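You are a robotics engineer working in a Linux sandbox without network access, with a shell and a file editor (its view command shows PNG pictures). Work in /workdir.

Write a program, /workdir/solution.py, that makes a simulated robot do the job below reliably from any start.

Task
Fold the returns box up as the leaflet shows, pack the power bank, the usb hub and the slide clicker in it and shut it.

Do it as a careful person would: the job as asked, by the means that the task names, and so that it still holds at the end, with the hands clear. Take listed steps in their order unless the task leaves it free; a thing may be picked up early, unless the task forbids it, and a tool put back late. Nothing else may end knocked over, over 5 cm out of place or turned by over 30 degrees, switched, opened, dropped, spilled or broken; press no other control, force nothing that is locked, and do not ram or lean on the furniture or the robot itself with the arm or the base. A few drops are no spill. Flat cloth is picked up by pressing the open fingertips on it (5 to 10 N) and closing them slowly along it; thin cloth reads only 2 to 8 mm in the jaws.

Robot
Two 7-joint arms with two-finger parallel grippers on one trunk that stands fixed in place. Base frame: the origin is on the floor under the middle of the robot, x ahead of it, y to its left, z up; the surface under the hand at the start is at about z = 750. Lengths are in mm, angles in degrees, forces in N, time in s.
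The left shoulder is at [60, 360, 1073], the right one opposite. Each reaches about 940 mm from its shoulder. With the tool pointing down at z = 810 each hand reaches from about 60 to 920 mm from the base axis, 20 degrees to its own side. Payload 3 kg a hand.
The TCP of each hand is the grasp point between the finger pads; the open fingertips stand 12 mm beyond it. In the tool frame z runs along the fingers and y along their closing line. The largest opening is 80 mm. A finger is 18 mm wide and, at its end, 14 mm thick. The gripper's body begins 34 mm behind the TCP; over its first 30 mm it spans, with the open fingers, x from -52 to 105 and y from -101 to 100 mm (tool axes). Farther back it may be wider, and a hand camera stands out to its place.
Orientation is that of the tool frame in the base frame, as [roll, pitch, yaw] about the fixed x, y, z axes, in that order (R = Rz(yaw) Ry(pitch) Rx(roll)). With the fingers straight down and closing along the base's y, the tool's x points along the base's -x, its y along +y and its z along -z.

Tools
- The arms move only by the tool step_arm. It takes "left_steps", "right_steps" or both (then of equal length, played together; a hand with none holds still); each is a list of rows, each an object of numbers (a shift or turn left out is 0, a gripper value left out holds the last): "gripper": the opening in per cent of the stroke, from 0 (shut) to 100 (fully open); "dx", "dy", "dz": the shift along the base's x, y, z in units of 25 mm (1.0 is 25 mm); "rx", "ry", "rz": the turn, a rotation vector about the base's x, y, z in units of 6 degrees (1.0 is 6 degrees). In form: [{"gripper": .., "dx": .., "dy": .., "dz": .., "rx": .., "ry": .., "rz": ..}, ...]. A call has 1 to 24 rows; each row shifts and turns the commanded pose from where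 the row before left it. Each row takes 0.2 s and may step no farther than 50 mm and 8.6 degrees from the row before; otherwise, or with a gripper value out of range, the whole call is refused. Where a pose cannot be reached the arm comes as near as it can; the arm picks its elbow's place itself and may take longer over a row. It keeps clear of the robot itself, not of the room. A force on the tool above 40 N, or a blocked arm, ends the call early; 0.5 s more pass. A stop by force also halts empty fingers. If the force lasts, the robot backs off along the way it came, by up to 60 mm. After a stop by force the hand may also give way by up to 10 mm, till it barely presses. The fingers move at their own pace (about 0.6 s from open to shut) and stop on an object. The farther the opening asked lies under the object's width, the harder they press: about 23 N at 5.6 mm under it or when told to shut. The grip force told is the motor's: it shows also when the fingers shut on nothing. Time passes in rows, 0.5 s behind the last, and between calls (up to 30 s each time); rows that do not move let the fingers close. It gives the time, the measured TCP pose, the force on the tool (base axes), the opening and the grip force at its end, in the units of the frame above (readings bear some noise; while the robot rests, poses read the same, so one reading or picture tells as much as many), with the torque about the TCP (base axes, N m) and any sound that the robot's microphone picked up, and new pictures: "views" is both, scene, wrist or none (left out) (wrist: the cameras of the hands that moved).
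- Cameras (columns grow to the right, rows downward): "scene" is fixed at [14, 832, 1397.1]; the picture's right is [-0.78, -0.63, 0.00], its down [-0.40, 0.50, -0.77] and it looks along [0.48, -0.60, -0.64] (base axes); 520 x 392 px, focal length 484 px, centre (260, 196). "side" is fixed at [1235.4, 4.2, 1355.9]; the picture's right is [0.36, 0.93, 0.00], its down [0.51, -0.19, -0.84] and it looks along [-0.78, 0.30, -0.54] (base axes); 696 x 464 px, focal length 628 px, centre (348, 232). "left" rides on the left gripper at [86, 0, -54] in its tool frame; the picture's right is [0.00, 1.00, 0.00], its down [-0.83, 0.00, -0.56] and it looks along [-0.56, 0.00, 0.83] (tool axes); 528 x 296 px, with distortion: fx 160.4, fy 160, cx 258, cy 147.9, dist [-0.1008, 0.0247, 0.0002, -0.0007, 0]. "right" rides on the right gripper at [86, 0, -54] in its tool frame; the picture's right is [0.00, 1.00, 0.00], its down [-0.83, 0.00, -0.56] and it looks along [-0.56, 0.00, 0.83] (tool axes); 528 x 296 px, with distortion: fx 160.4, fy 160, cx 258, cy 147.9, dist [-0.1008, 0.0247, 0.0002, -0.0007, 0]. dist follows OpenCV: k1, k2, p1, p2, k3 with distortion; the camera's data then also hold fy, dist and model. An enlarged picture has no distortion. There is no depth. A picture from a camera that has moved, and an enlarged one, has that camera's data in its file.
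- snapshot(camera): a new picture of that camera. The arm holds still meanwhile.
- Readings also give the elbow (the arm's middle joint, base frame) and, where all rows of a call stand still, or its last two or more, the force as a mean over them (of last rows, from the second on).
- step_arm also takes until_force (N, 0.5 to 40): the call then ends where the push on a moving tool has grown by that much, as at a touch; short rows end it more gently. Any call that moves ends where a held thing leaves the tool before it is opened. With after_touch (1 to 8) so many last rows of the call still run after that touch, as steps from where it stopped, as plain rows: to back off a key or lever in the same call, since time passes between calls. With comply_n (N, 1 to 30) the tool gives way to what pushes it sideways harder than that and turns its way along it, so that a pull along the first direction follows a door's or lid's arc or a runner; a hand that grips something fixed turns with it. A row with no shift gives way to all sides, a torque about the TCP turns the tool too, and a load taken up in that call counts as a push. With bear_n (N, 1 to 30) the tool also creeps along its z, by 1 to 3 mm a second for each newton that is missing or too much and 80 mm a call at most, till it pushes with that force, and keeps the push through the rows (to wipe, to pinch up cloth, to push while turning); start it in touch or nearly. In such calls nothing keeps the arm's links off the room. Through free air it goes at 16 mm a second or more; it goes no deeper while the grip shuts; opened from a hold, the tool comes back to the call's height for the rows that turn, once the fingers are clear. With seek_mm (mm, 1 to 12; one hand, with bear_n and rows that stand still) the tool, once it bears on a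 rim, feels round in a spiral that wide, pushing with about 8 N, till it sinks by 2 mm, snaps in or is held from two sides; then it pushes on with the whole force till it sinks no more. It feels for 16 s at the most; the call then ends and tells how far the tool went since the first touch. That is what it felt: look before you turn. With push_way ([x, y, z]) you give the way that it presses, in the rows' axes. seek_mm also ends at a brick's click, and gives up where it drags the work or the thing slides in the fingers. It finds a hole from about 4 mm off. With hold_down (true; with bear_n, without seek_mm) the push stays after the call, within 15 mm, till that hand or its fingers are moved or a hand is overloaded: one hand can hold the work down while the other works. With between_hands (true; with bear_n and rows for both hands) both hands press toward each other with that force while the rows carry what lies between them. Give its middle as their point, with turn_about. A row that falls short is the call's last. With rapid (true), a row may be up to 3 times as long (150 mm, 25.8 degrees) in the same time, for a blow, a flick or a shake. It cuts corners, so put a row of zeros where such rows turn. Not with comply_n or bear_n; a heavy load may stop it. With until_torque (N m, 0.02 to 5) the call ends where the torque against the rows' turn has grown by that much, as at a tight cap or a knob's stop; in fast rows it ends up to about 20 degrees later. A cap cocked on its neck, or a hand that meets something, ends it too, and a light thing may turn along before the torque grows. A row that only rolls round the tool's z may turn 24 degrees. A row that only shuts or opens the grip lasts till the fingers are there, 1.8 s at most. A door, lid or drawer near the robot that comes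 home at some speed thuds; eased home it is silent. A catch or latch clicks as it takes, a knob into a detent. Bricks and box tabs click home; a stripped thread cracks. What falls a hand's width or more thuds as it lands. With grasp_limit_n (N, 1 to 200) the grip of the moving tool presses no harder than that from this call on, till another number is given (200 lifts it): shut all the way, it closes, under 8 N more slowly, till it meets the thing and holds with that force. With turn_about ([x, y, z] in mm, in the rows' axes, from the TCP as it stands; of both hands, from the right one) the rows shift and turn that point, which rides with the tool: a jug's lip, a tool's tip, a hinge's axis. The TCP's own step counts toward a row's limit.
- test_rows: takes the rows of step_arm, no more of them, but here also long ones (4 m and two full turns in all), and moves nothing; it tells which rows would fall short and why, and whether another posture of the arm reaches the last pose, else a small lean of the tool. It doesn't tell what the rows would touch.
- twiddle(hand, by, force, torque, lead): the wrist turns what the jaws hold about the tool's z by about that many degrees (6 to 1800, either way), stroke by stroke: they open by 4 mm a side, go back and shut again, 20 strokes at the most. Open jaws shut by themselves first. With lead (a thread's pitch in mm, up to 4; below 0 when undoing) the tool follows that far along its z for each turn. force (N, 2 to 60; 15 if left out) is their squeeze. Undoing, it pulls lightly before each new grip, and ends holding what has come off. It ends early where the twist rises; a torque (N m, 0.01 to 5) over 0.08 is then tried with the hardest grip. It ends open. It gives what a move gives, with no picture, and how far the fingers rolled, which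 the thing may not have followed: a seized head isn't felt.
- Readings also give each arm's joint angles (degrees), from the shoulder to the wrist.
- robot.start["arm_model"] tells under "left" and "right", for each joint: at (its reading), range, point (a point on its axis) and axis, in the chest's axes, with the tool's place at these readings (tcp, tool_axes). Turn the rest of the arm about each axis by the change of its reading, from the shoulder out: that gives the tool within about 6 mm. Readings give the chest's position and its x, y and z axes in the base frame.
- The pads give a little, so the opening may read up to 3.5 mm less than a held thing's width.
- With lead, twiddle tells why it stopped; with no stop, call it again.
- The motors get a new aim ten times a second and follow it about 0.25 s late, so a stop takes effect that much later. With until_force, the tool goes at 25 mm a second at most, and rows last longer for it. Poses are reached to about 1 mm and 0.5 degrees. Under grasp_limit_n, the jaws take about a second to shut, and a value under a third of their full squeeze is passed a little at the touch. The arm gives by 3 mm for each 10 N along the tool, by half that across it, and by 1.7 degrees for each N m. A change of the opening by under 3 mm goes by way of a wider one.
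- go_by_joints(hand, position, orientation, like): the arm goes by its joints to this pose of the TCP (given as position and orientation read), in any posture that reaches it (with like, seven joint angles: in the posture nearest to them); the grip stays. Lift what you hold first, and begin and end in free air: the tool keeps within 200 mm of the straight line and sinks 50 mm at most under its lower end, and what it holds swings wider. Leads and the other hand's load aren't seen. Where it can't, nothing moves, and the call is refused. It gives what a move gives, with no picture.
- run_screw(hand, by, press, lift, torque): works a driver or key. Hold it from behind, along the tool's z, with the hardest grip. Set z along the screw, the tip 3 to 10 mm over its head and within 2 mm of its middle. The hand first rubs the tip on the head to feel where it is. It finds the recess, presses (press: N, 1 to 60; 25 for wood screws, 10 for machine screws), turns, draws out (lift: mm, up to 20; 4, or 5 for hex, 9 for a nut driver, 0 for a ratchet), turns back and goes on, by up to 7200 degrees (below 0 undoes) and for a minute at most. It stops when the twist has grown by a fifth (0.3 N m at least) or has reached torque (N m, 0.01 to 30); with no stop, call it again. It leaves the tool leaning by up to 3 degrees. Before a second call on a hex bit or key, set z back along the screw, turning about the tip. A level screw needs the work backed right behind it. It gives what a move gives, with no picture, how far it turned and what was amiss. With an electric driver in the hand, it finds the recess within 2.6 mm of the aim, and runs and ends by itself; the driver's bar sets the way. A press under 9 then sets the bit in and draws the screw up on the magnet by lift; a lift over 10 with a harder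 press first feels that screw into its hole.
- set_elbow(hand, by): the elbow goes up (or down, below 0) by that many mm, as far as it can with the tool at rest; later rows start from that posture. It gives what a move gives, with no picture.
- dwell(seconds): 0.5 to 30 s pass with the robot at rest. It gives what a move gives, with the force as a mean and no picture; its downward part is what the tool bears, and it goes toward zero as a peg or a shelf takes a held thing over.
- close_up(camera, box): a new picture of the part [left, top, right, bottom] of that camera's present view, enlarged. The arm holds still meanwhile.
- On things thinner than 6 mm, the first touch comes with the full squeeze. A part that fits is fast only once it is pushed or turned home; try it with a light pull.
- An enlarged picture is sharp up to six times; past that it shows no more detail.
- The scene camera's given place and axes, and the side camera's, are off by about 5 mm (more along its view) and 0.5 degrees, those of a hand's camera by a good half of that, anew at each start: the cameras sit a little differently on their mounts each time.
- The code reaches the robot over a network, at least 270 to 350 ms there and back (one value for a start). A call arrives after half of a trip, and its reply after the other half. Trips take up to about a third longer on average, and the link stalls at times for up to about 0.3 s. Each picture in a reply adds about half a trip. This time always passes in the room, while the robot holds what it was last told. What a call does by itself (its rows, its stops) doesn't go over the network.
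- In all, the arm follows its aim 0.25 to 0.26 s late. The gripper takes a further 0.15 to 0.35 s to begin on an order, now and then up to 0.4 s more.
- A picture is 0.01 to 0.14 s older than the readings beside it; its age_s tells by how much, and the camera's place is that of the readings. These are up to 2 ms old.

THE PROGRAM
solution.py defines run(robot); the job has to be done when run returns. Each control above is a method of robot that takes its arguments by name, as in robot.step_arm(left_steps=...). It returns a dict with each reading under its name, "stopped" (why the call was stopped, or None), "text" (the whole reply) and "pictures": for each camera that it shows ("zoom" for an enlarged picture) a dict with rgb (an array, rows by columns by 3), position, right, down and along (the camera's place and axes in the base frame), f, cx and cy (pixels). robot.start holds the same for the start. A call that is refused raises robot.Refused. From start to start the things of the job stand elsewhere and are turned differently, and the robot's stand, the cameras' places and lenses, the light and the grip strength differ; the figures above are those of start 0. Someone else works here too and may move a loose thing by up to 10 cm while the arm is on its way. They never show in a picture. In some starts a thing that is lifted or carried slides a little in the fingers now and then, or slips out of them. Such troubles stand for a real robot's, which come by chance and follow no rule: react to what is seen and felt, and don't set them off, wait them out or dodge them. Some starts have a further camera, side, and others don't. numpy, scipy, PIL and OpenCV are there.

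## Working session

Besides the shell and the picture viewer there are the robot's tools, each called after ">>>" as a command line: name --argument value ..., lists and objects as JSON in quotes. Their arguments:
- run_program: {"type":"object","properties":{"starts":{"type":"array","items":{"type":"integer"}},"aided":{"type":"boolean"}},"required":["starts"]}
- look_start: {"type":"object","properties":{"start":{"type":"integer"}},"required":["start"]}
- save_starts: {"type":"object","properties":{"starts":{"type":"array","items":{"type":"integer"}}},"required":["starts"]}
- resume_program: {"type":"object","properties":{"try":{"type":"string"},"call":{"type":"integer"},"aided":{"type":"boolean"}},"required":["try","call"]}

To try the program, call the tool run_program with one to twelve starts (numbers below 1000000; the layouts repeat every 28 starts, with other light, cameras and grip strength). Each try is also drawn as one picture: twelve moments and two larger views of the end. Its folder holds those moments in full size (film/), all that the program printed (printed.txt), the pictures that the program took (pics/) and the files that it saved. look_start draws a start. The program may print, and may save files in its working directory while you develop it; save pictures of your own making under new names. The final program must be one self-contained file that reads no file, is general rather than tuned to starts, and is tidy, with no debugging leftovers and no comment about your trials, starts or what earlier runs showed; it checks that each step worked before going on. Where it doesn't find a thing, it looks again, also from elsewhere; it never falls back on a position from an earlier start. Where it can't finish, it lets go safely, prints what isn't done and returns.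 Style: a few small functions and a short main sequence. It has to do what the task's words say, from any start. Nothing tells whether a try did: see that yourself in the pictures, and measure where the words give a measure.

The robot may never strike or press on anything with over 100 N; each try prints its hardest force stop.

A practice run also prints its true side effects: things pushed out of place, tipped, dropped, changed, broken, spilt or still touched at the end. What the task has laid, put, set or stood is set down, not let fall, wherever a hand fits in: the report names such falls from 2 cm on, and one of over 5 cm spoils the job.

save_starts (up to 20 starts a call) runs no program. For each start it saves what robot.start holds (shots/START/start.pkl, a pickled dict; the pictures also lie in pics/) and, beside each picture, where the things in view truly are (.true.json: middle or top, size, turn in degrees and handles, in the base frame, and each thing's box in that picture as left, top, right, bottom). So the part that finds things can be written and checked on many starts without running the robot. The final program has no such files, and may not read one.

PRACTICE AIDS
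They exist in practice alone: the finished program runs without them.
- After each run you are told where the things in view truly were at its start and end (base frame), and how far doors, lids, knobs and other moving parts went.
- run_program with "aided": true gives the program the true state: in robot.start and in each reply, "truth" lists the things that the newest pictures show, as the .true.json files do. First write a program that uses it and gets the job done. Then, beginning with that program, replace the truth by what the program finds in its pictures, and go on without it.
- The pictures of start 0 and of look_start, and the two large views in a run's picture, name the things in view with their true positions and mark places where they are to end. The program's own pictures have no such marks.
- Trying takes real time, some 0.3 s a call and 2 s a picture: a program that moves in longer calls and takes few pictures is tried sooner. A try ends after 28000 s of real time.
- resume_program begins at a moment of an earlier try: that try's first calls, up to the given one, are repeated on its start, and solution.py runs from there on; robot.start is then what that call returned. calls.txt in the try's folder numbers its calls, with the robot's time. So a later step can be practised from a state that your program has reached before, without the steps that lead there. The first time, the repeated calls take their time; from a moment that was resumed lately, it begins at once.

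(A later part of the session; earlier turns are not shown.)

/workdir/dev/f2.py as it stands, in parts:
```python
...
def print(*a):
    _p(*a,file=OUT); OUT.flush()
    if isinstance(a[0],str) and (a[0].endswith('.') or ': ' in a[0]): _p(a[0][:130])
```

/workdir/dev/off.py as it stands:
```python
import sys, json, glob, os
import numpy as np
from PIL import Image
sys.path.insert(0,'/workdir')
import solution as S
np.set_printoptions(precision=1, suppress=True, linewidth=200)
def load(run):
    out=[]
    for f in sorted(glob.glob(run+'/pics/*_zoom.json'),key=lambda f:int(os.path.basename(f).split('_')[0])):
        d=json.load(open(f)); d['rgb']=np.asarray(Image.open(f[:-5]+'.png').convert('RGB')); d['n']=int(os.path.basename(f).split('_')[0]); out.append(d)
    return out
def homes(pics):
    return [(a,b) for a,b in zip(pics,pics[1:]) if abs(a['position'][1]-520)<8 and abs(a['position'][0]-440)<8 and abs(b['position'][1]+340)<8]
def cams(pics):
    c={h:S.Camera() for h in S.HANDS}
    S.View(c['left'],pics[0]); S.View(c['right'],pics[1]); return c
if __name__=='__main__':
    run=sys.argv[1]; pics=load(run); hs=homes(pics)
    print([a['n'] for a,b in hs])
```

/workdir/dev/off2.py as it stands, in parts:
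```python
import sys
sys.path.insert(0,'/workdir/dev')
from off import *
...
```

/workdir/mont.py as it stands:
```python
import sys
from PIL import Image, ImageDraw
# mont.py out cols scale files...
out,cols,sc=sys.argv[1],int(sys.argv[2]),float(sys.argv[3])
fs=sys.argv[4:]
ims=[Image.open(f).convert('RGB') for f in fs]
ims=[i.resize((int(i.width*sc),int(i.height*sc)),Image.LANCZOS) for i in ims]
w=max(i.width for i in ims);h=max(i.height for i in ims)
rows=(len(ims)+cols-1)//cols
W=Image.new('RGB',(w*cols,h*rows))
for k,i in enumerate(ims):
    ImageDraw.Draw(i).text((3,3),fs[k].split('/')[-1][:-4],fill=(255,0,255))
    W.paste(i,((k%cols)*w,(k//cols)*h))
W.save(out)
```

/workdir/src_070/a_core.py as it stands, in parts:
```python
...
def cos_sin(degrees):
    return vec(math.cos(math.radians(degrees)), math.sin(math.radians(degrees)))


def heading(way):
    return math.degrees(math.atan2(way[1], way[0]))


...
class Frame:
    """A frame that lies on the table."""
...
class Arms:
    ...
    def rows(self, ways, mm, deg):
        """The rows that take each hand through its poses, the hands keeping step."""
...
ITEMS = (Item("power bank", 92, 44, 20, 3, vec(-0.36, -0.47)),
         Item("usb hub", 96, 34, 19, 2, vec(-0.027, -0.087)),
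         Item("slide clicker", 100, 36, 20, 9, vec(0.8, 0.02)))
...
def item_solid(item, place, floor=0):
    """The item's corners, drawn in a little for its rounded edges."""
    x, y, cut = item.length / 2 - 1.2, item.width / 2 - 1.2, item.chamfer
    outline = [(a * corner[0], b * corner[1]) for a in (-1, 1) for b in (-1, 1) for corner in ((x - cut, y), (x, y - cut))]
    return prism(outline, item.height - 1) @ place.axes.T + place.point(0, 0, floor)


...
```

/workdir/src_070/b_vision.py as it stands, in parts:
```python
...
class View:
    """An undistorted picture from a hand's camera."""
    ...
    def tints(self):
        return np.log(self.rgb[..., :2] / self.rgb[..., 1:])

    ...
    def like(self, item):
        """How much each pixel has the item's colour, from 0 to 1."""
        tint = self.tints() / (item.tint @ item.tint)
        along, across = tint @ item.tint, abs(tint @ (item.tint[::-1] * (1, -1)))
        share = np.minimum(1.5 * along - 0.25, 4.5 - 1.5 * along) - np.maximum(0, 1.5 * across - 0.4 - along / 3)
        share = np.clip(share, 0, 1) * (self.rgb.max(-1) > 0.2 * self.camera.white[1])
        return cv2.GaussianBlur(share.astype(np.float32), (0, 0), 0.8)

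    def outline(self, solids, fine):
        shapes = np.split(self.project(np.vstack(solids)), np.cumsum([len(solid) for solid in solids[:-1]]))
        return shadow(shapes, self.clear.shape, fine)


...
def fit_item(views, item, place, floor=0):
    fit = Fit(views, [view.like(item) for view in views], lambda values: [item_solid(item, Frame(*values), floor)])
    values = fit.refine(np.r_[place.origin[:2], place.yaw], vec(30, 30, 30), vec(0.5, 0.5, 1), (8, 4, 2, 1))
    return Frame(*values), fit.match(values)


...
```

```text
truly, at the start (base frame, mm): returns box middle [512.0, 229.0, 751.0], turned -41.0 degrees; power bank middle [400.0, -45.0, 760.0], turned 42.0 degrees; returns box inside top [513.0, 230.0, 753.0], turned -41.0 degrees; usb hub middle [518.0, -87.0, 759.0], turned -111.0 degrees; slide clicker middle [661.0, -34.0, 760.0], turned 91.0 degrees; returns box left side middle [416.0, 312.0, 751.0], turned to 0.0 degrees (shut 90.0, open 0.0); returns box left back ear middle [483.0, 389.0, 751.0], turned to 0.0 degrees (shut 90.0, open 0.0); returns box left front ear middle [349.0, 234.0, 751.0], turned to -0.0 degrees (shut 90.0, open 0.0); returns box back wall middle [579.0, 306.0, 751.0], turned to -0.0 degrees (shut 90.0, open 0.0); returns box front wall middle [445.0, 151.0, 751.0], turned to -0.0 degrees (shut 90.0, open 0.0); returns box wall top middle [426.0, 130.0, 751.0], turned to -0.0 degrees (shut 90.0, open 0.0); returns box left lid wing middle [556.0, 458.0, 751.0], turned to 0.0 degrees (shut 90.0, open 0.0); returns box inner wall middle [408.0, 108.0, 751.0], turned to -0.0 degrees (shut 90.0, open 0.0); returns box lid middle [642.0, 380.0, 751.0], turned to 0.0 degrees (shut 90.0, open 0.0); returns box right side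 middle [608.0, 146.0, 751.0], turned to 0.0 degrees (shut 90.0, open 0.0); returns box right front ear middle [541.0, 68.0, 751.0], turned to -0.0 degrees (shut 90.0, open 0.0)
truly, at the end (base frame, mm): returns box middle [445.0, -1.0, 751.0], turned -90.0 degrees; power bank middle [447.0, 64.0, 763.0], turned -89.0 degrees; returns box inside top [447.0, -1.0, 753.0], turned -90.0 degrees; usb hub middle [446.0, 4.0, 762.0], turned -179.0 degrees; slide clicker middle [450.0, -52.0, 763.0], turned 90.0 degrees; returns box right lid wing middle [448.0, -98.0, 782.0], turned to 88.0 degrees (shut 90.0, open 0.0); returns box right side middle [446.0, -102.0, 777.0], turned to 89.9 degrees (shut 90.0, open 0.0); returns box right front ear middle [372.0, -73.0, 777.0], turned to 89.6 degrees (shut 90.0, open 0.0); returns box right back ear middle [519.0, -73.0, 777.0], turned to 90.0 degrees (shut 90.0, open 0.0); returns box lid middle [450.0, -1.0, 802.0], turned to 90.2 degrees (shut 90.0, open 0.0); returns box wall top middle [372.0, -1.0, 803.0], turned to 87.1 degrees (shut 90.0, open 0.0); returns box lid flap middle [383.0, -1.0, 780.0], turned to 103.3 degrees (shut 90.0, open 0.0); returns box inner wall middle [375.0, -1.0, 778.0], turned to 92.1 degrees (shut 90.0, open 0.0); returns box front wall middle [368.0, -1.0, 777.0], turned to 89.4 degrees (shut 90.0, open 0.0); returns box back wall middle [522.0, 0.0, 777.0], turned to 90.5 degrees (shut 90.0, open 0.0)
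truly, parts that move: returns box left side turns from 90 (shut) to 0 (open) degrees: 0 at the start, 0 to 148.8 on the way, 89.7 at the end; returns box left back ear turns from 90 (shut) to 0 (open) degrees: 0 at the start, -37.2 to 150.9 on the way, 89.9 at the end; returns box left front ear turns from 90 (shut) to 0 (open) degrees: -0 at the start, -37.3 to 151.3 on the way, 89.6 at the end; returns box back wall turns from 90 (shut) to 0 (open) degrees: -0 at the start, -0.8 to 90.5 on the way, 90.5 at the end; returns box front wall turns from 90 (shut) to 0 (open) degrees: -0 at the start, -1.4 to 90.5 on the way, 89.4 at the end; returns box wall top turns from 90 (shut) to 0 (open) degrees: -0 at the start, -0.3 to 98 on the way, 87.1 at the end; returns box left lid wing turns from 90 (shut) to 0 (open) degrees: 0 at the start, 0 to 101.8 on the way, 87.9 at the end; returns box inner wall turns from 90 (shut) to 0 (open) degrees: -0 at the start, -0.1 to 110.4 on the way, 92.1 at the end
carry: stopped in row 9 (right hand): the held thing left the tool; the commanded pose is now the measured one
carry: stopped in row 9 (right hand): the held thing left the tool; the commanded pose is now the measured one
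The box is folded up, packed and shut.

start 1019: the program ran to its end; ended at 1268 s after 459 calls; force stops 0; side effects: none; picture: runs/070_start1019/film.png
truly, at the start (base frame, mm): returns box middle [575.0, 242.0, 751.0], turned 15.0 degrees; power bank middle [444.0, -135.0, 760.0], turned 85.0 degrees; returns box inside top [575.0, 244.0, 753.0], turned 15.0 degrees; usb hub middle [739.0, -1.0, 759.0], turned -53.0 degrees; slide clicker middle [638.0, -137.0, 760.0], turned 76.0 degrees; returns box left side middle [453.0, 209.0, 751.0], turned to 0.0 degrees (shut 90.0, open 0.0); returns box left back ear middle [426.0, 307.0, 751.0], turned to 0.0 degrees (shut 90.0, open 0.0); returns box back wall middle [548.0, 341.0, 751.0], turned to -0.0 degrees (shut 90.0, open 0.0); returns box left front ear middle [480.0, 110.0, 751.0], turned to -0.0 degrees (shut 90.0, open 0.0); returns box inner wall middle [617.0, 88.0, 751.0], turned to -0.0 degrees (shut 90.0, open 0.0); returns box front wall middle [602.0, 144.0, 751.0], turned to -0.0 degrees (shut 90.0, open 0.0); returns box left lid wing middle [409.0, 407.0, 751.0], turned to 0.0 degrees (shut 90.0, open 0.0); returns box lid middle [522.0, 434.0, 751.0], turned to 0.0 degrees (shut 90.0, open 0.0); returns box wall top middle [610.0, 116.0, 751.0], turned to -0.0 degrees (shut 90.0, open 0.0); returns box right side middle [698.0, 276.0, 751.0], turned to 0.0 degrees (shut 90.0, open 0.0); returns box right back ear middle [671.0, 374.0, 751.0], turned to 0.0 degrees (shut 90.0, open 0.0)
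truly, at the end (base frame, mm): returns box middle [495.0, 2.0, 751.0], turned -90.0 degrees; power bank middle [498.0, 68.0, 763.0], turned 89.0 degrees; returns box inside top [497.0, 2.0, 753.0], turned -90.0 degrees; usb hub middle [498.0, 8.0, 762.0], turned 180.0 degrees; slide clicker middle [498.0, -50.0, 763.0], turned 90.0 degrees; returns box right lid wing middle [499.0, -96.0, 783.0], turned to 87.8 degrees (shut 90.0, open 0.0); returns box right side middle [495.0, -100.0, 777.0], turned to 89.3 degrees (shut 90.0, open 0.0); returns box right front ear middle [422.0, -70.0, 777.0], turned to 89.6 degrees (shut 90.0, open 0.0); returns box right back ear middle [569.0, -72.0, 777.0], turned to 89.4 degrees (shut 90.0, open 0.0); returns box wall top middle [422.0, 2.0, 803.0], turned to 85.9 degrees (shut 90.0, open 0.0); returns box lid middle [503.0, 2.0, 803.0], turned to 92.2 degrees (shut 90.0, open 0.0); returns box lid flap middle [436.0, 2.0, 782.0], turned to 103.3 degrees (shut 90.0, open 0.0); returns box inner wall middle [426.0, 2.0, 778.0], turned to 93.3 degrees (shut 90.0, open 0.0); returns box front wall middle [419.0, 2.0, 777.0], turned to 89.4 degrees (shut 90.0, open 0.0)
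truly, parts that move: returns box left side turns from 90 (shut) to 0 (open) degrees: 0 at the start, 0 to 151.2 on the way, 89.9 at the end; returns box left back ear turns from 90 (shut) to 0 (open) degrees: 0 at the start, -46.5 to 150.9 on the way, 89.9 at the end; returns box back wall turns from 90 (shut) to 0 (open) degrees: -0 at the start, -0.9 to 44.8 on the way, 43.3 at the end; returns box left front ear turns from 90 (shut) to 0 (open) degrees: -0 at the start, -46.6 to 151.4 on the way, 89.6 at the end; returns box inner wall turns from 90 (shut) to 0 (open) degrees: -0 at the start, -0 to 110.3 on the way, 93.3 at the end; returns box front wall turns from 90 (shut) to 0 (open) degrees: -0 at the start, -1.9 to 90.5 on the way, 89.4 at the end; returns box left lid wing turns from 90 (shut) to 0 (open) degrees: 0 at the start, 0 to 102.3 on the way, 88 at the end; returns box lid turns from 90 (shut) to 0 (open) degrees: 0 at the start, -0.3 to 92.2 on the way, 92.2 at the end
The box is folded up, packed and shut.

start 1020: the program ran to its end; ended at 1277 s after 448 calls; force stops 0; side effects: none; picture: runs/070_start1020/film.png
truly, at the start (base frame, mm): returns box middle [679.0, 92.0, 751.0], turned -25.0 degrees; power bank middle [453.0, -178.0, 760.0], turned 38.0 degrees; returns box inside top [680.0, 93.0, 753.0], turned -25.0 degrees; usb hub middle [559.0, -164.0, 759.0], turned 69.0 degrees; slide clicker middle [711.0, -215.0, 760.0], turned 144.0 degrees; returns box left side middle [564.0, 145.0, 751.0], turned to 0.0 degrees (shut 90.0, open 0.0); returns box left back ear middle [606.0, 237.0, 751.0], turned to 0.0 degrees (shut 90.0, open 0.0); returns box back wall middle [722.0, 185.0, 751.0],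 turned to -0.0 degrees (shut 90.0, open 0.0); returns box left front ear middle [521.0, 52.0, 751.0], turned to -0.0 degrees (shut 90.0, open 0.0); returns box left lid wing middle [658.0, 324.0, 751.0], turned to 0.0 degrees (shut 90.0, open 0.0); returns box front wall middle [636.0, -1.0, 751.0], turned to -0.0 degrees (shut 90.0, open 0.0); returns box lid middle [762.0, 273.0, 751.0], turned to 0.0 degrees (shut 90.0, open 0.0); returns box wall top middle [624.0, -28.0, 751.0], turned to -0.0 degrees (shut 90.0, open 0.0); returns box inner wall middle [613.0, -53.0, 751.0], turned to -0.0 degrees (shut 90.0, open 0.0); returns box right side middle [795.0, 39.0, 751.0], turned to 0.0 degrees (shut 90.0, open 0.0); returns box right back ear middle [837.0, 131.0, 751.0], turned to 0.0 degrees (shut 90.0, open 0.0)
truly, at the end (base frame, mm): returns box middle [486.0, -2.0, 751.0], turned -89.0 degrees; power bank middle [491.0, 64.0, 763.0], turned -89.0 degrees; returns box inside top [488.0, -2.0, 753.0], turned -89.0 degrees; usb hub middle [487.0, 4.0, 762.0], turned 1.0 degrees; slide clicker middle [488.0, -54.0, 763.0], turned 90.0 degrees; returns box right lid wing middle [489.0, -100.0, 783.0], turned to 87.8 degrees (shut 90.0, open 0.0); returns box right side middle [488.0, -104.0, 777.0], turned to 89.3 degrees (shut 90.0, open 0.0); returns box right front ear middle [414.0, -75.0, 777.0], turned to 89.6 degrees (shut 90.0, open 0.0); returns box right back ear middle [560.0, -74.0, 777.0], turned to 90.0 degrees (shut 90.0, open 0.0); returns box wall top middle [413.0, -3.0, 803.0], turned to 86.0 degrees (shut 90.0, open 0.0); returns box lid middle [491.0, -2.0, 803.0], turned to 89.2 degrees (shut 90.0, open 0.0); returns box lid flap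 middle [424.0, -3.0, 783.0], turned to 103.3 degrees (shut 90.0, open 0.0); returns box inner wall middle [417.0, -3.0, 778.0], turned to 93.2 degrees (shut 90.0, open 0.0); returns box front wall middle [410.0, -3.0, 777.0], turned to 89.4 degrees (shut 90.0, open 0.0)
truly, parts that move: returns box left side turns from 90 (shut) to 0 (open) degrees: 0 at the start, 0 to 151.1 on the way, 89.5 at the end; returns box left back ear turns from 90 (shut) to 0 (open) degrees: 0 at the start, -46.3 to 151.1 on the way, 90 at the end; returns box back wall turns from 90 (shut) to 0 (open) degrees: -0 at the start, -3.1 to 45.4 on the way, 44.8 at the end; returns box left front ear turns from 90 (shut) to 0 (open) degrees: -0 at the start, -46.4 to 151.7 on the way, 89.6 at the end; returns box left lid wing turns from 90 (shut) to 0 (open) degrees: 0 at the start, 0 to 97.2 on the way, 87.9 at the end; returns box front wall turns from 90 (shut) to 0 (open) degrees: -0 at the start, -2.1 to 90.5 on the way, 89.4 at the end; returns box lid turns from 90 (shut) to 0 (open) degrees: 0 at the start, -0.2 to 89.2 on the way, 89.2 at the end; returns box wall top turns from 90 (shut) to 0 (open) degrees: -0 at the start, -0.2 to 97.6 on the way, 86 at the end
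The box is folded up, packed and shut.

start 1021: the program ran to its end; ended at 1221 s after 429 calls; force stops 0; side effects: none; picture: runs/070_start1021/film.png
truly, at the start (base frame, mm): returns box middle [676.0, 99.0, 751.0], turned -15.0 degrees; power bank middle [585.0, -346.0, 760.0], turned 158.0 degrees; returns box inside top [676.0, 101.0, 753.0], turned -15.0 degrees; usb hub middle [566.0, -217.0, 759.0], turned -44.0 degrees; slide clicker middle [706.0, -378.0, 760.0], turned 62.0 degrees; returns box left side middle [553.0, 131.0, 751.0], turned to 0.0 degrees (shut 90.0, open 0.0); returns box left back ear middle [578.0, 229.0, 751.0], turned to 0.0 degrees (shut 90.0, open 0.0); returns box back wall middle [701.0, 198.0, 751.0], turned to -0.0 degrees (shut 90.0, open 0.0); returns box left front ear middle [527.0, 32.0, 751.0], turned to -0.0 degrees (shut 90.0, open 0.0); returns box front wall middle [650.0, 0.0, 751.0], turned to -0.0 degrees (shut 90.0, open 0.0); returns box wall top middle [643.0, -28.0, 751.0], turned to -0.0 degrees (shut 90.0, open 0.0); returns box left lid wing middle [614.0, 324.0, 751.0], turned to 0.0 degrees (shut 90.0, open 0.0); returns box lid middle [726.0, 292.0, 751.0], turned to 0.0 degrees (shut 90.0, open 0.0); returns box inner wall middle [636.0, -55.0, 751.0], turned to -0.0 degrees (shut 90.0, open 0.0); returns box right side middle [799.0, 67.0, 751.0], turned to 0.0 degrees (shut 90.0, open 0.0); returns box right back ear middle [824.0, 166.0, 751.0], turned to 0.0 degrees (shut 90.0, open 0.0)
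truly, at the end (base frame, mm): returns box middle [539.0, 2.0, 751.0], turned -90.0 degrees; power bank middle [543.0, 67.0, 763.0], turned 90.0 degrees; returns box inside top [540.0, 2.0, 753.0], turned -90.0 degrees; usb hub middle [542.0, 8.0, 762.0], turned -180.0 degrees; slide clicker middle [546.0, -49.0, 763.0], turned 90.0 degrees; returns box right lid wing middle [540.0, -96.0, 784.0], turned to 87.8 degrees (shut 90.0, open 0.0); returns box right side middle [539.0, -100.0, 777.0], turned to 89.4 degrees (shut 90.0, open 0.0); returns box right front ear middle [465.0, -71.0, 777.0], turned to 89.6 degrees (shut 90.0, open 0.0); returns box wall top middle [465.0, 2.0, 803.0], turned to 85.9 degrees (shut 90.0, open 0.0); returns box lid middle [543.0, 2.0, 803.0], turned to 88.9 degrees (shut 90.0, open 0.0); returns box right back ear middle [612.0, -71.0, 777.0], turned to 90.0 degrees (shut 90.0, open 0.0); returns box lid flap middle [477.0, 2.0, 783.0], turned to 103.3 degrees (shut 90.0, open 0.0); returns box inner wall middle [469.0, 2.0, 778.0], turned to 93.3 degrees (shut 90.0, open 0.0); returns box front wall middle [462.0, 2.0, 777.0], turned to 89.4 degrees (shut 90.0, open 0.0)
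truly, parts that move: returns box left side turns from 90 (shut) to 0 (open) degrees: 0 at the start, 0 to 148.5 on the way, 89.6 at the end; returns box left back ear turns from 90 (shut) to 0 (open) degrees: 0 at the start, -35.8 to 151.2 on the way, 90 at the end; returns box back wall turns from 90 (shut) to 0 (open) degrees: -0 at the start, -0.9 to 44 on the way, 43.4 at the end; returns box left front ear turns from 90 (shut) to 0 (open) degrees: -0 at the start, -35.9 to 151.6 on the way, 89.6 at the end; returns box front wall turns from 90 (shut) to 0 (open) degrees: -0 at the start, -0.2 to 90.5 on the way, 89.4 at the end; returns box wall top turns from 90 (shut) to 0 (open) degrees: -0 at the start, -0.2 to 97.7 on the way, 85.9 at the end; returns box left lid wing turns from 90 (shut) to 0 (open) degrees: 0 at the start, 0 to 97 on the way, 87.9 at the end; returns box lid turns from 90 (shut) to 0 (open) degrees: 0 at the start, -0.3 to 88.9 on the way, 88.9 at the end
The box is folded up, packed and shut.

start 1022: the program ran to its end; ended at 1232 s after 446 calls; force stops 0; side effects: none; picture: runs/070_start1022/film.png
truly, at the start (base frame, mm): returns box middle [505.0, 108.0, 751.0], turned 11.0 degrees; power bank middle [454.0, -147.0, 760.0], turned -142.0 degrees; returns box inside top [505.0, 110.0, 753.0], turned 11.0 degrees; usb hub middle [564.0, -146.0, 759.0], turned 77.0 degrees; slide clicker middle [574.0, -302.0, 760.0], turned -94.0 degrees; returns box right back ear middle [610.0, 233.0, 751.0], turned to 0.0 degrees (shut 90.0, open 0.0); returns box right side middle [630.0, 133.0, 751.0], turned to 0.0 degrees (shut 90.0, open 0.0); returns box right lid wing middle [580.0, 329.0, 751.0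], turned to 0.0 degrees (shut 90.0, open 0.0); returns box back wall middle [485.0, 208.0, 751.0], turned to -0.0 degrees (shut 90.0, open 0.0); returns box right front ear middle [650.0, 32.0, 751.0], turned to -0.0 degrees (shut 90.0, open 0.0); returns box lid middle [466.0, 303.0, 751.0], turned to -0.0 degrees (shut 90.0, open 0.0); leaflet middle [941.0, 175.0, 883.0], turned -97.0 degrees; returns box front wall middle [525.0, 8.0, 751.0], turned to -0.0 degrees (shut 90.0, open 0.0); returns box wall top middle [531.0, -21.0, 751.0], turned to -0.0 degrees (shut 90.0, open 0.0); returns box lid flap middle [448.0, 394.0, 751.0], turned to 0.0 degrees (shut 90.0, open 0.0); returns box inner wall middle [537.0, -48.0, 751.0], turned to -0.0 degrees (shut 90.0, open 0.0)
truly, at the end (base frame, mm): returns box middle [486.0, -1.0, 751.0], turned -90.0 degrees; power bank middle [487.0, 67.0, 763.0], turned 90.0 degrees; returns box inside top [488.0, -1.0, 753.0], turned -90.0 degrees; usb hub middle [489.0, 6.0, 762.0], turned 0.0 degrees; slide clicker middle [491.0, -52.0, 763.0], turned -89.0 degrees; returns box right lid wing middle [490.0, -98.0, 783.0], turned to 87.8 degrees (shut 90.0, open 0.0); returns box right side middle [487.0, -102.0, 777.0], turned to 89.2 degrees (shut 90.0, open 0.0); returns box right front ear middle [413.0, -74.0, 777.0], turned to 89.6 degrees (shut 90.0, open 0.0); returns box right back ear middle [560.0, -73.0, 777.0], turned to 89.7 degrees (shut 90.0, open 0.0); returns box wall top middle [412.0, -1.0, 803.0], turned to 85.3 degrees (shut 90.0, open 0.0); returns box lid middle [492.0, -1.0, 803.0], turned to 91.4 degrees (shut 90.0, open 0.0); returns box lid flap middle [426.0, -1.0, 782.0], turned to 103.3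 degrees (shut 90.0, open 0.0); returns box inner wall middle [416.0, -1.0, 778.0], turned to 93.9 degrees (shut 90.0, open 0.0); returns box front wall middle [409.0, -1.0, 777.0], turned to 89.5 degrees (shut 90.0, open 0.0)
truly, parts that move: returns box right back ear turns from 90 (shut) to 0 (open) degrees: 0 at the start, -52.2 to 150.8 on the way, 89.7 at the end; returns box right side turns from 90 (shut) to 0 (open) degrees: 0 at the start, 0 to 152.8 on the way, 89.2 at the end; returns box right lid wing turns from 90 (shut) to 0 (open) degrees: 0 at the start, -0.1 to 104.4 on the way, 87.8 at the end; returns box back wall turns from 90 (shut) to 0 (open) degrees: -0 at the start, -0.8 to 45.2 on the way, 43.1 at the end; returns box right front ear turns from 90 (shut) to 0 (open) degrees: -0 at the start, -52.2 to 151 on the way, 89.6 at the end; returns box lid turns from 90 (shut) to 0 (open) degrees: -0 at the start, -0.3 to 91.4 on the way, 91.4 at the end; returns box front wall turns from 90 (shut) to 0 (open) degrees: -0 at the start, -2.1 to 90.5 on the way, 89.5 at the end; returns box wall top turns from 90 (shut) to 0 (open) degrees: -0 at the start, -7 to 98.1 on the way, 85.3 at the end
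The box is folded up, packed and shut.

start 1023: the program ran to its end; ended at 1776 s after 797 calls; force stops 0; side effects: none; picture: runs/070_start1023/film.png
truly, at the start (base frame, mm): returns box middle [534.0, 132.0, 751.0], turned 2.0 degrees; power bank middle [392.0, -56.0, 760.0], turned 47.0 degrees; returns box inside top [533.0, 134.0, 753.0], turned 2.0 degrees; usb hub middle [561.0, -175.0, 759.0], turned -104.0 degrees; slide clicker middle [703.0, -123.0, 760.0], turned -35.0 degrees; returns box back wall middle [530.0, 234.0, 751.0], turned to -0.0 degrees (shut 90.0, open 0.0); returns box inner wall middle [540.0, -28.0, 751.0], turned to -0.0 degrees (shut 90.0, open 0.0); returns box wall top middle [539.0, 1.0, 751.0], turned to -0.0 degrees (shut 90.0, open 0.0); returns box left side middle [406.0, 127.0, 751.0], turned to 0.0 degrees (shut 90.0, open 0.0); returns box left back ear middle [403.0, 229.0, 751.0], turned to 0.0 degrees (shut 90.0, open 0.0); returns box right side middle [661.0, 137.0, 751.0], turned to 0.0 degrees (shut 90.0, open 0.0); returns box right back ear middle [656.0, 239.0, 751.0], turned to 0.0 degrees (shut 90.0, open 0.0); returns box front wall middle [538.0, 30.0, 751.0], turned to -0.0 degrees (shut 90.0, open 0.0); returns box lid middle [526.0, 331.0, 751.0], turned to 0.0 degrees (shut 90.0, open 0.0); leaflet middle [814.0, 188.0, 883.0], turned -95.0 degrees; returns box left lid wing middle [409.0, 330.0, 751.0], turned to 0.0 degrees (shut 90.0, open 0.0)
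truly, at the end (base frame, mm): returns box middle [440.0, 0.0, 751.0], turned -89.0 degrees; power bank middle [442.0, 64.0, 763.0], turned -89.0 degrees; returns box inside top [442.0, 0.0, 753.0], turned -89.0 degrees; usb hub middle [444.0, 3.0, 762.0], turned -179.0 degrees; slide clicker middle [446.0, -53.0, 763.0], turned -89.0 degrees; returns box right lid wing middle [445.0, -98.0, 783.0], turned to 87.8 degrees (shut 90.0, open 0.0); returns box right side middle [442.0, -102.0, 777.0], turned to 89.3 degrees (shut 90.0, open 0.0); returns box right front ear middle [368.0, -73.0, 777.0], turned to 89.6 degrees (shut 90.0, open 0.0); returns box right back ear middle [515.0, -72.0, 777.0], turned to 89.5 degrees (shut 90.0, open 0.0); returns box lid middle [447.0, 0.0, 803.0], turned to 91.3 degrees (shut 90.0, open 0.0); returns box wall top middle [367.0, -1.0, 803.0], turned to 85.5 degrees (shut 90.0, open 0.0); returns box lid flap middle [380.0, -1.0, 782.0], turned to 103.3 degrees (shut 90.0, open 0.0); returns box inner wall middle [371.0, -1.0, 778.0], turned to 93.7 degrees (shut 90.0, open 0.0); returns box front wall middle [363.0, -1.0, 777.0], turned to 89.5 degrees (shut 90.0, open 0.0)
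truly, parts that move: returns box back wall turns from 90 (shut) to 0 (open) degrees: -0 at the start, -1 to 45.4 on the way, 44 at the end; returns box inner wall turns from 90 (shut) to 0 (open) degrees: -0 at the start, -0 to 110.2 on the way, 93.7 at the end; returns box wall top turns from 90 (shut) to 0 (open) degrees: -0 at the start, -0.2 to 97.5 on the way, 85.5 at the end; returns box left side turns from 90 (shut) to 0 (open) degrees: 0 at the start, 0 to 152.2 on the way, 89.7 at the end; returns box left back ear turns from 90 (shut) to 0 (open) degrees: 0 at the start, -50.1 to 150.6 on the way, 89.3 at the end; returns box right side turns from 90 (shut) to 0 (open) degrees: 0 at the start, 0 to 148.8 on the way, 89.3 at the end; returns box right back ear turns from 90 (shut) to 0 (open) degrees: 0 at the start, -36.9 to 150.9 on the way, 89.5 at the end; returns box front wall turns from 90 (shut) to 0 (open) degrees: -0 at the start, -1.1 to 90.5 on the way, 89.5 at the end
carry: the hand does not get over the usb hub
carry: the hand does not get over the usb hub
carry: the hand does not get over the usb hub
carry: the hand does not get over the usb hub
The box is folded up, packed and shut.
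```

```bash
cd /workdir
python3 - <<'E'
import sys; sys.path.insert(0,'dev')
from off import *
for r in('1016','1023'):
    pics=load('runs/070_start'+r)
    low=[p for p in pics if p['position'][2]<950]
    print(r,[(p['n'],round(p['position'][0]),round(p['position'][1])) for p in low])
E
```

```text
1016 [(10, 513, -201), (24, 653, -162), (56, 656, -74), (445, 480, -416), (456, 525, -361), (472, 525, -362), (489, 525, -360), (505, 524, -362), (522, 526, -362), (538, 524, -362)]
1023 [(10, 459, -120), (24, 546, -265), (34, 531, -261), (44, 531, -260), (54, 531, -260), (64, 531, -261), (74, 532, -261), (84, 546, -264), (93, 546, -265), (114, 531, -261), (123, 531, -261), (132, 531, -261), (141, 531, -261), (150, 531, -262), (159, 532, -265), (168, 546, -264), (177, 545, -265), (196, 532, -261), (205, 545, -264), (214, 530, -261), (222, 531, -260), (231, 531, -265), (240, 531, -261), (248, 532, -264), (257, 546, -265), (276, 531, -260), (284, 530, -261), (293, 545, -265), (301, 546, -265), (310, 532, -261), (318, 532, -261), (327, 532, -260), (335, 530, -261), (353, 531, -264), (362, 532, -265), (370, 545, -264), (378, 531, -261), (387, 545, -265), (395, 546, -264), (407, 662, -202), (766, 380, -416), (783, 470, -416), (802, 560, -417), (812, 469, -390)]
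```

View /workdir/runs/070_start1016/film.png

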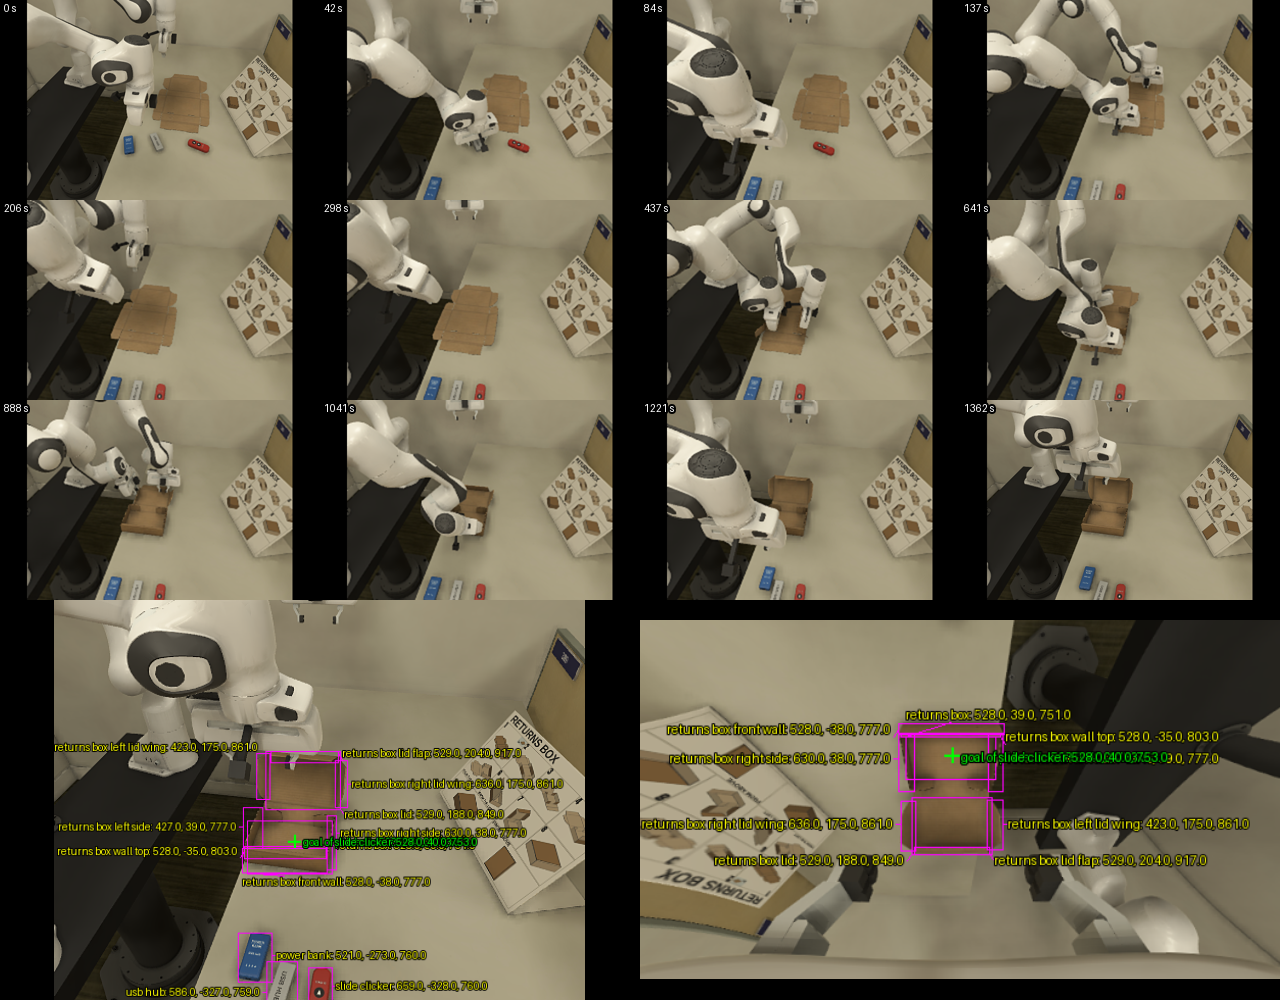

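```bash
cd /workdir && P=runs/070_start1016/pics; Q=runs/070_start1023/pics; python3 mont.py v/m.png 3 0.8 $P/445_zoom.png $P/456_zoom.png $P/538_zoom.png $Q/024_zoom.png $Q/034_zoom.png $Q/044_zoom.png $Q/084_zoom.png $Q/387_zoom.png $Q/395_zoom.png; ls $Q | head -40 | tr '\n' ' '
```

```text
000_left.json 000_left.png 000_right.json 000_right.png 000_scene.json 000_scene.png 000_side.json 000_side.png 002_zoom.json 002_zoom.png 003_zoom.json 003_zoom.png 006_zoom.json 006_zoom.png 010_zoom.json 010_zoom.png 024_zoom.json 024_zoom.png 026_zoom.json 026_zoom.png 027_zoom.json 027_zoom.png 030_zoom.json 030_zoom.png 034_zoom.json 034_zoom.png 036_zoom.json 036_zoom.png 037_zoom.json 037_zoom.png 040_zoom.json 040_zoom.png 044_zoom.json 044_zoom.png 046_zoom.json 046_zoom.png 047_zoom.json 047_zoom.png 050_zoom.json 050_zoom.png 
```

View /workdir/v/m.png

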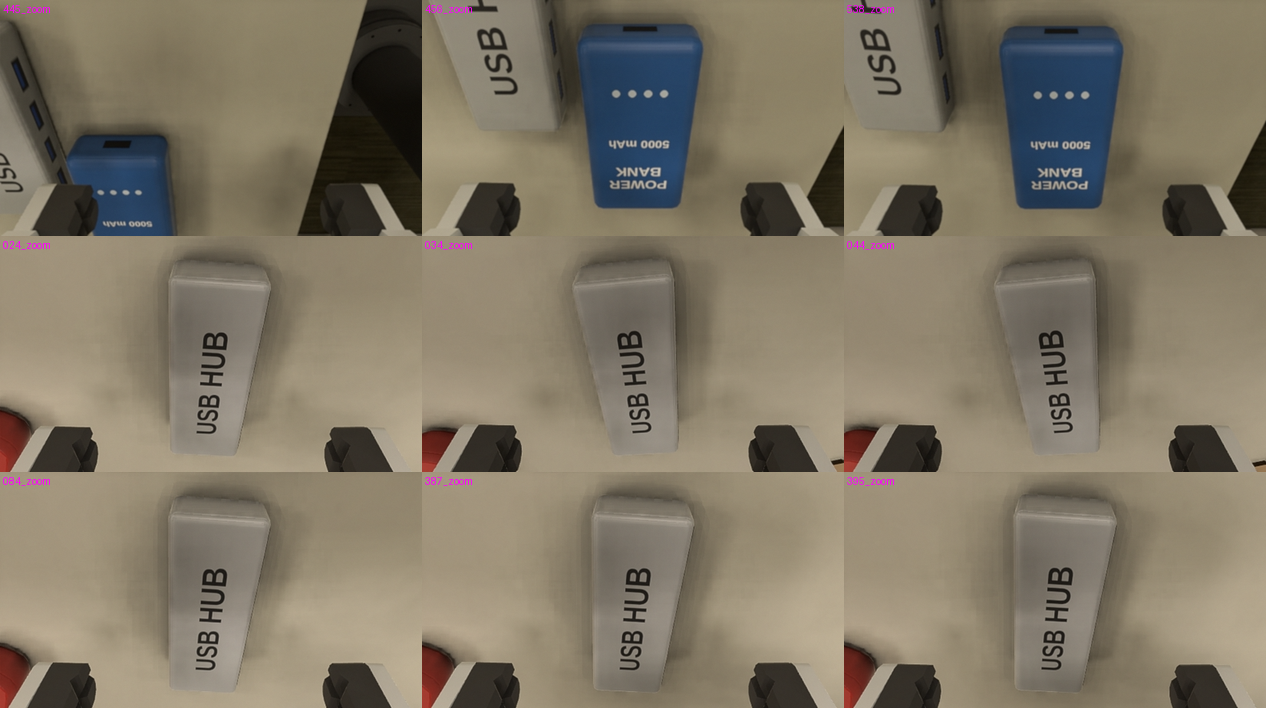

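```bash
cd /workdir && cat > dev/off3.py <<'E'
import sys; sys.path.insert(0,'/workdir/dev')
from off import *
import cv2
np.set_printoptions(precision=3)
pics=load('runs/070_start1023'); c=cams(pics); print(c['left'].white,c['right'].white)
P={p['n']:p for p in pics}; hub=S.ITEMS[1]; rows=[]
for n in(24,34,395,783,6):
    v=S.View(c['right'],P[n]); t=v.tints(); m=v.like(hub)
    raw=np.log((P[n]['rgb'][...,:2]+3.)/(P[n]['rgb'][...,1:]+3.))-np.log(c['right'].white[:2]/c['right'].white[1:])
    table=(abs(raw).max(-1)<0.05)
    print(n,'table share',table.mean().round(2),'hub top',t[80:110,235:285].mean((0,1)),'raw',raw[80:110,235:285].mean((0,1)),'near table',t[80:200,130:170].mean((0,1)),'raw',raw[80:200,130:170].mean((0,1)),'far table',t[20:100,20:80].mean((0,1)), S.fit_item([v],hub,S.Frame(561,-175,76))[1].round(2))
    rows.append(np.hstack([P[n]['rgb'],np.repeat((m*255).astype('uint8')[...,None],3,2),np.repeat(np.clip(128+t[...,1:]*900,0,255).astype('uint8'),3,2)]))
Image.fromarray(cv2.resize(np.vstack(rows),None,fx=.7,fy=.7,interpolation=cv2.INTER_AREA)).save('v/m.png')
E
python3 dev/off3.py
```

```text
[185.4   181.174 159.441] [175.889 162.198 138.958]
24 table share 0.85 hub top [-0.022 -0.081] raw [-0.022 -0.06 ] near table [0.001 0.007] raw [0.001 0.028] far table [ 0.005 -0.003] 0.28
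34 table share 0.85 hub top [-0.019 -0.074] raw [-0.019 -0.054] near table [0.    0.007] raw [0.    0.027] far table [ 0.005 -0.003] 0.31
395 table share 0.85 hub top [-0.022 -0.084] raw [-0.022 -0.062] near table [0.001 0.005] raw [0.001 0.028] far table [ 0.005 -0.003] 0.33
783 table share 0.75 hub top [-0.022 -0.096] raw [-0.021 -0.067] near table [-0.    -0.001] raw [0.001 0.028] far table [0.091 0.013] 0.0
6 table share 0.66 hub top [0.075 0.109] raw [0.076 0.115] near table [0.036 0.024] raw [0.038 0.031] far table [-0.001  0.006] 0.7
```

View /workdir/v/m.png

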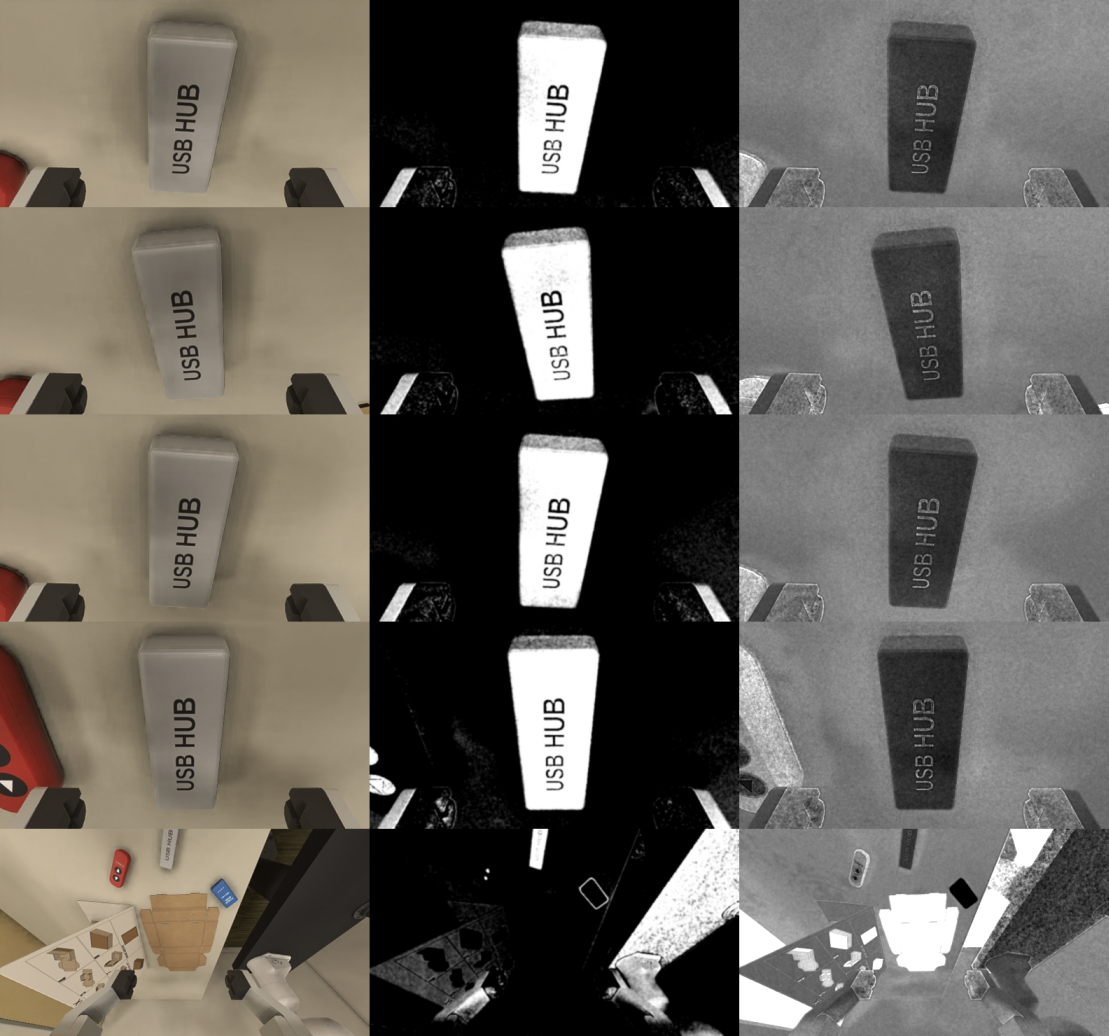

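```bash
cd /workdir && cat > dev/off4.py <<'E'
import sys; sys.path.insert(0,'/workdir/dev')
from off import *
import cv2
np.set_printoptions(precision=2)
pics=load('runs/070_start1023'); c=cams(pics)
P={p['n']:p for p in pics}; hub=S.ITEMS[1]; rows=[]
for n,pl in((24,(561,-175,76)),(34,(561,-175,76)),(395,(561,-175,76)),(783,(470,-330,90))):
    v=S.View(c['right'],P[n]); f,m=S.fit_item([v],hub,S.Frame(*pl)); print(n,f.origin,f.yaw,m,P[n]['position'],P[n]['f'])
    o=v.outline([S.item_solid(hub,f)],1); im=P[n]['rgb'].copy(); im[(o>.1)&(o<.9)]=(255,0,255); im[(v.clear<.5)]//=2; rows.append(im)
Image.fromarray(np.vstack([np.hstack(rows[:2]),np.hstack(rows[2:])])).save('v/m.png')
E
python3 dev/off4.py; grep -h "hover" runs/06[5689]_*/out.txt runs/06[5]_*/printed.txt 2>/dev/null | awk '{k=$2; print k, $5}' | sort | awk '{a[$1]=a[$1]" "$2} END{for(k in a) print k, a[k]}' | cut -c1-400
```

```text
24 [ 561.09 -176.47  750.  ] 75.36467361917444 0.2848018737810214 [545.6, -264.7, 862.0] 364.8
34 [ 561.04 -175.85  750.  ] 75.69311573026363 0.3106849533435676 [531.0, -260.9, 861.8] 365.0
395 [ 561.03 -176.98  750.  ] 75.39468012523363 0.33428396001839344 [545.7, -264.0, 862.4] 367.8
783 [ 470.53 -329.21  750.  ] 90.38862800581235 0.33260361116400305 [470.3, -416.5, 861.6] 365.0
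usb  0.01 0.42 0.47 0.51 0.54 0.55 0.61 0.63 0.64 0.65 0.65 0.66 0.68 0.68 0.68 0.69 0.7 0.7 0.71 0.72 0.72 0.72 0.72 0.72 0.72 0.73 0.73 0.73 0.73 0.74 0.75 0.75 0.75 0.75 0.75 0.75 0.75 0.76 0.76 0.76 0.76 0.77 0.77 0.77 0.77 0.77 0.78 0.78 0.79 0.79 0.79 0.8 0.8 0.82 0.82
power  -0.01 -0.01 0.0 0.17 0.41 0.53 0.54 0.57 0.58 0.59 0.6 0.62 0.62 0.64 0.66 0.69 0.7 0.71 0.72 0.73 0.74 0.74 0.75 0.75 0.75 0.77 0.77 0.77 0.77 0.77 0.77 0.78 0.78 0.79 0.79 0.79 0.8 0.8 0.8 0.8 0.8 0.8 0.81 0.82 0.82 0.82 0.82 0.82 0.82 0.82 0.83 0.83 0.83 0.83 0.84 0.84 0.84 0.84 0.86
slide  -0.0 0.0 0.54 0.59 0.59 0.64 0.67 0.67 0.68 0.69 0.7 0.72 0.72 0.73 0.74 0.74 0.75 0.75 0.76 0.76 0.77 0.77 0.77 0.78 0.78 0.78 0.79 0.79 0.8 0.8 0.8 0.8 0.81 0.81 0.81 0.81 0.82 0.82 0.82 0.82 0.82 0.82 0.82 0.82 0.82 0.83 0.83 0.83 0.83 0.83 0.84 0.84
```

View /workdir/v/m.png

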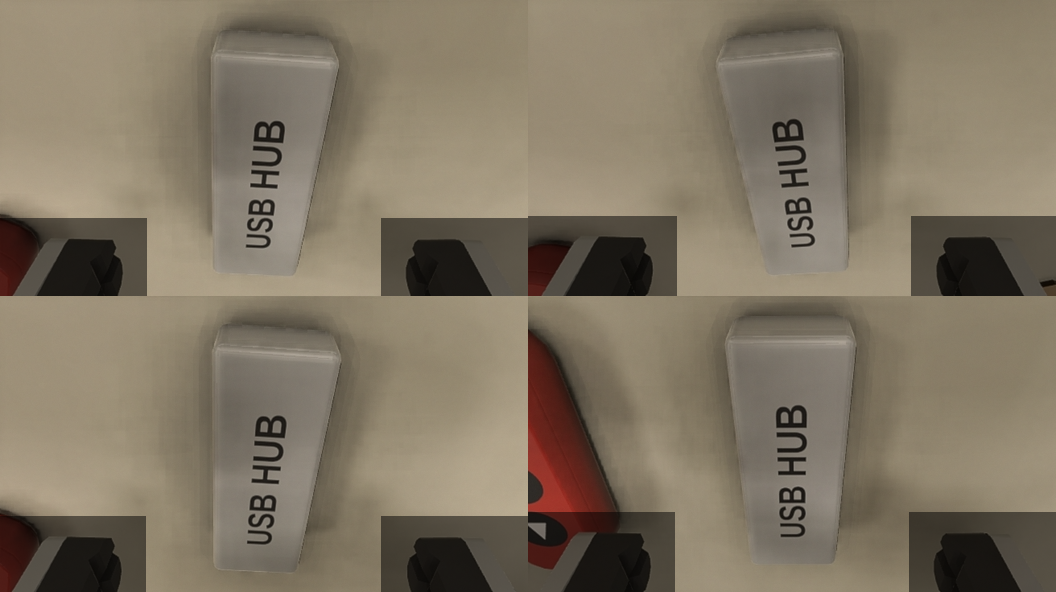

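```bash
cd /workdir && cat > dev/off5.py <<'E'
import sys,math,cv2; sys.path.insert(0,'/workdir/dev')
from off import *
from multiprocessing import Pool
def parts(v,item,f,div):
    inside=v.outline([S.item_solid(item,f)],1); mask=v.like(item); band=np.ones((2*int(math.sqrt(inside.sum())/div)+5,)*2)
    rims=inside-cv2.erode(inside,band),cv2.dilate(inside,band)-inside
    return [float((r*v.clear*mask).sum()/((r*v.clear).sum()+50)) for r in rims]
def one(run):
    pics=load(run); c=cams(pics); out=[]; low=[p for p in pics if p['position'][2]<900]
    if len(low)>12: low=low[:5]+low[-5:]
    for p in low:
        v=S.View(c['right'],p); yaw=S.heading(p['along']); xy=np.array(p['position'][:2])+86*S.cos_sin(yaw); res=[]
        for item in S.ITEMS:
            f,m=S.fit_item([v],item,S.Frame(*xy,yaw)); a=parts(v,item,f,25); b=parts(v,item,f,7)
            res.append((b[0]-b[1],item.name[:3],a,np.linalg.norm(f.origin[:2]-xy)))
        res.sort(reverse=True); out.append((run[-4:],p['n'],res))
    return out
if __name__=='__main__':
    with Pool(2) as P: R=sum(P.map(one,sorted(glob.glob('runs/067_*')+glob.glob('runs/070_*'))),[])
    R.sort(key=lambda r:r[2][0][0])
    for run,n,res in R[:22]: print(run,n,res[0][1],'wide %.2f'%res[0][0],'narrow in/out %.2f %.2f'%tuple(res[0][2]),'moved %.0f'%res[0][3])
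    print(len(R),'second best',sorted([(round(r[2][1][0],2),round(r[2][1][3])) for r in R])[-12:])
E
OMP_NUM_THREADS=1 timeout 550 python3 dev/off5.py
```

```text
1000 10 sli wide -0.00 narrow in/out 0.00 0.00 moved 7
1007 483 pow wide 0.00 narrow in/out 0.00 0.00 moved 7
1016 445 sli wide 0.00 narrow in/out 0.00 0.00 moved 9
1022 24 pow wide 0.00 narrow in/out 0.00 0.00 moved 7
1017 38 usb wide 0.00 narrow in/out 0.00 0.00 moved 7
1023 802 usb wide 0.00 narrow in/out 0.00 0.00 moved 7
1004 10 pow wide 0.32 narrow in/out 0.40 0.34 moved 9
1012 10 pow wide 0.34 narrow in/out 0.34 0.13 moved 17
1002 10 pow wide 0.37 narrow in/out 0.37 0.18 moved 17
1022 447 sli wide 0.74 narrow in/out 0.87 0.25 moved 4
1018 38 sli wide 0.75 narrow in/out 0.58 0.01 moved 2
1021 430 sli wide 0.76 narrow in/out 0.56 0.00 moved 3
1023 783 usb wide 0.76 narrow in/out 0.91 0.58 moved 1
1009 10 pow wide 0.77 narrow in/out 0.43 0.00 moved 7
1023 24 usb wide 0.77 narrow in/out 0.91 0.61 moved 3
1011 10 pow wide 0.78 narrow in/out 0.41 0.00 moved 5
1023 44 usb wide 0.78 narrow in/out 0.91 0.60 moved 4
1023 34 usb wide 0.78 narrow in/out 0.91 0.60 moved 4
1023 54 usb wide 0.78 narrow in/out 0.92 0.59 moved 4
1011 421 pow wide 0.79 narrow in/out 0.46 0.00 moved 4
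1017 10 pow wide 0.79 narrow in/out 0.50 0.00 moved 2
1019 10 pow wide 0.79 narrow in/out 0.53 0.00 moved 7
164 second best [(0.03, 8), (0.04, 6), (0.04, 8), (0.04, 8), (0.05, 5), (0.05, 7), (0.06, 2), (0.06, 5), (0.06, 5), (0.07, 4), (0.11, 8), (0.12, 4)]
```

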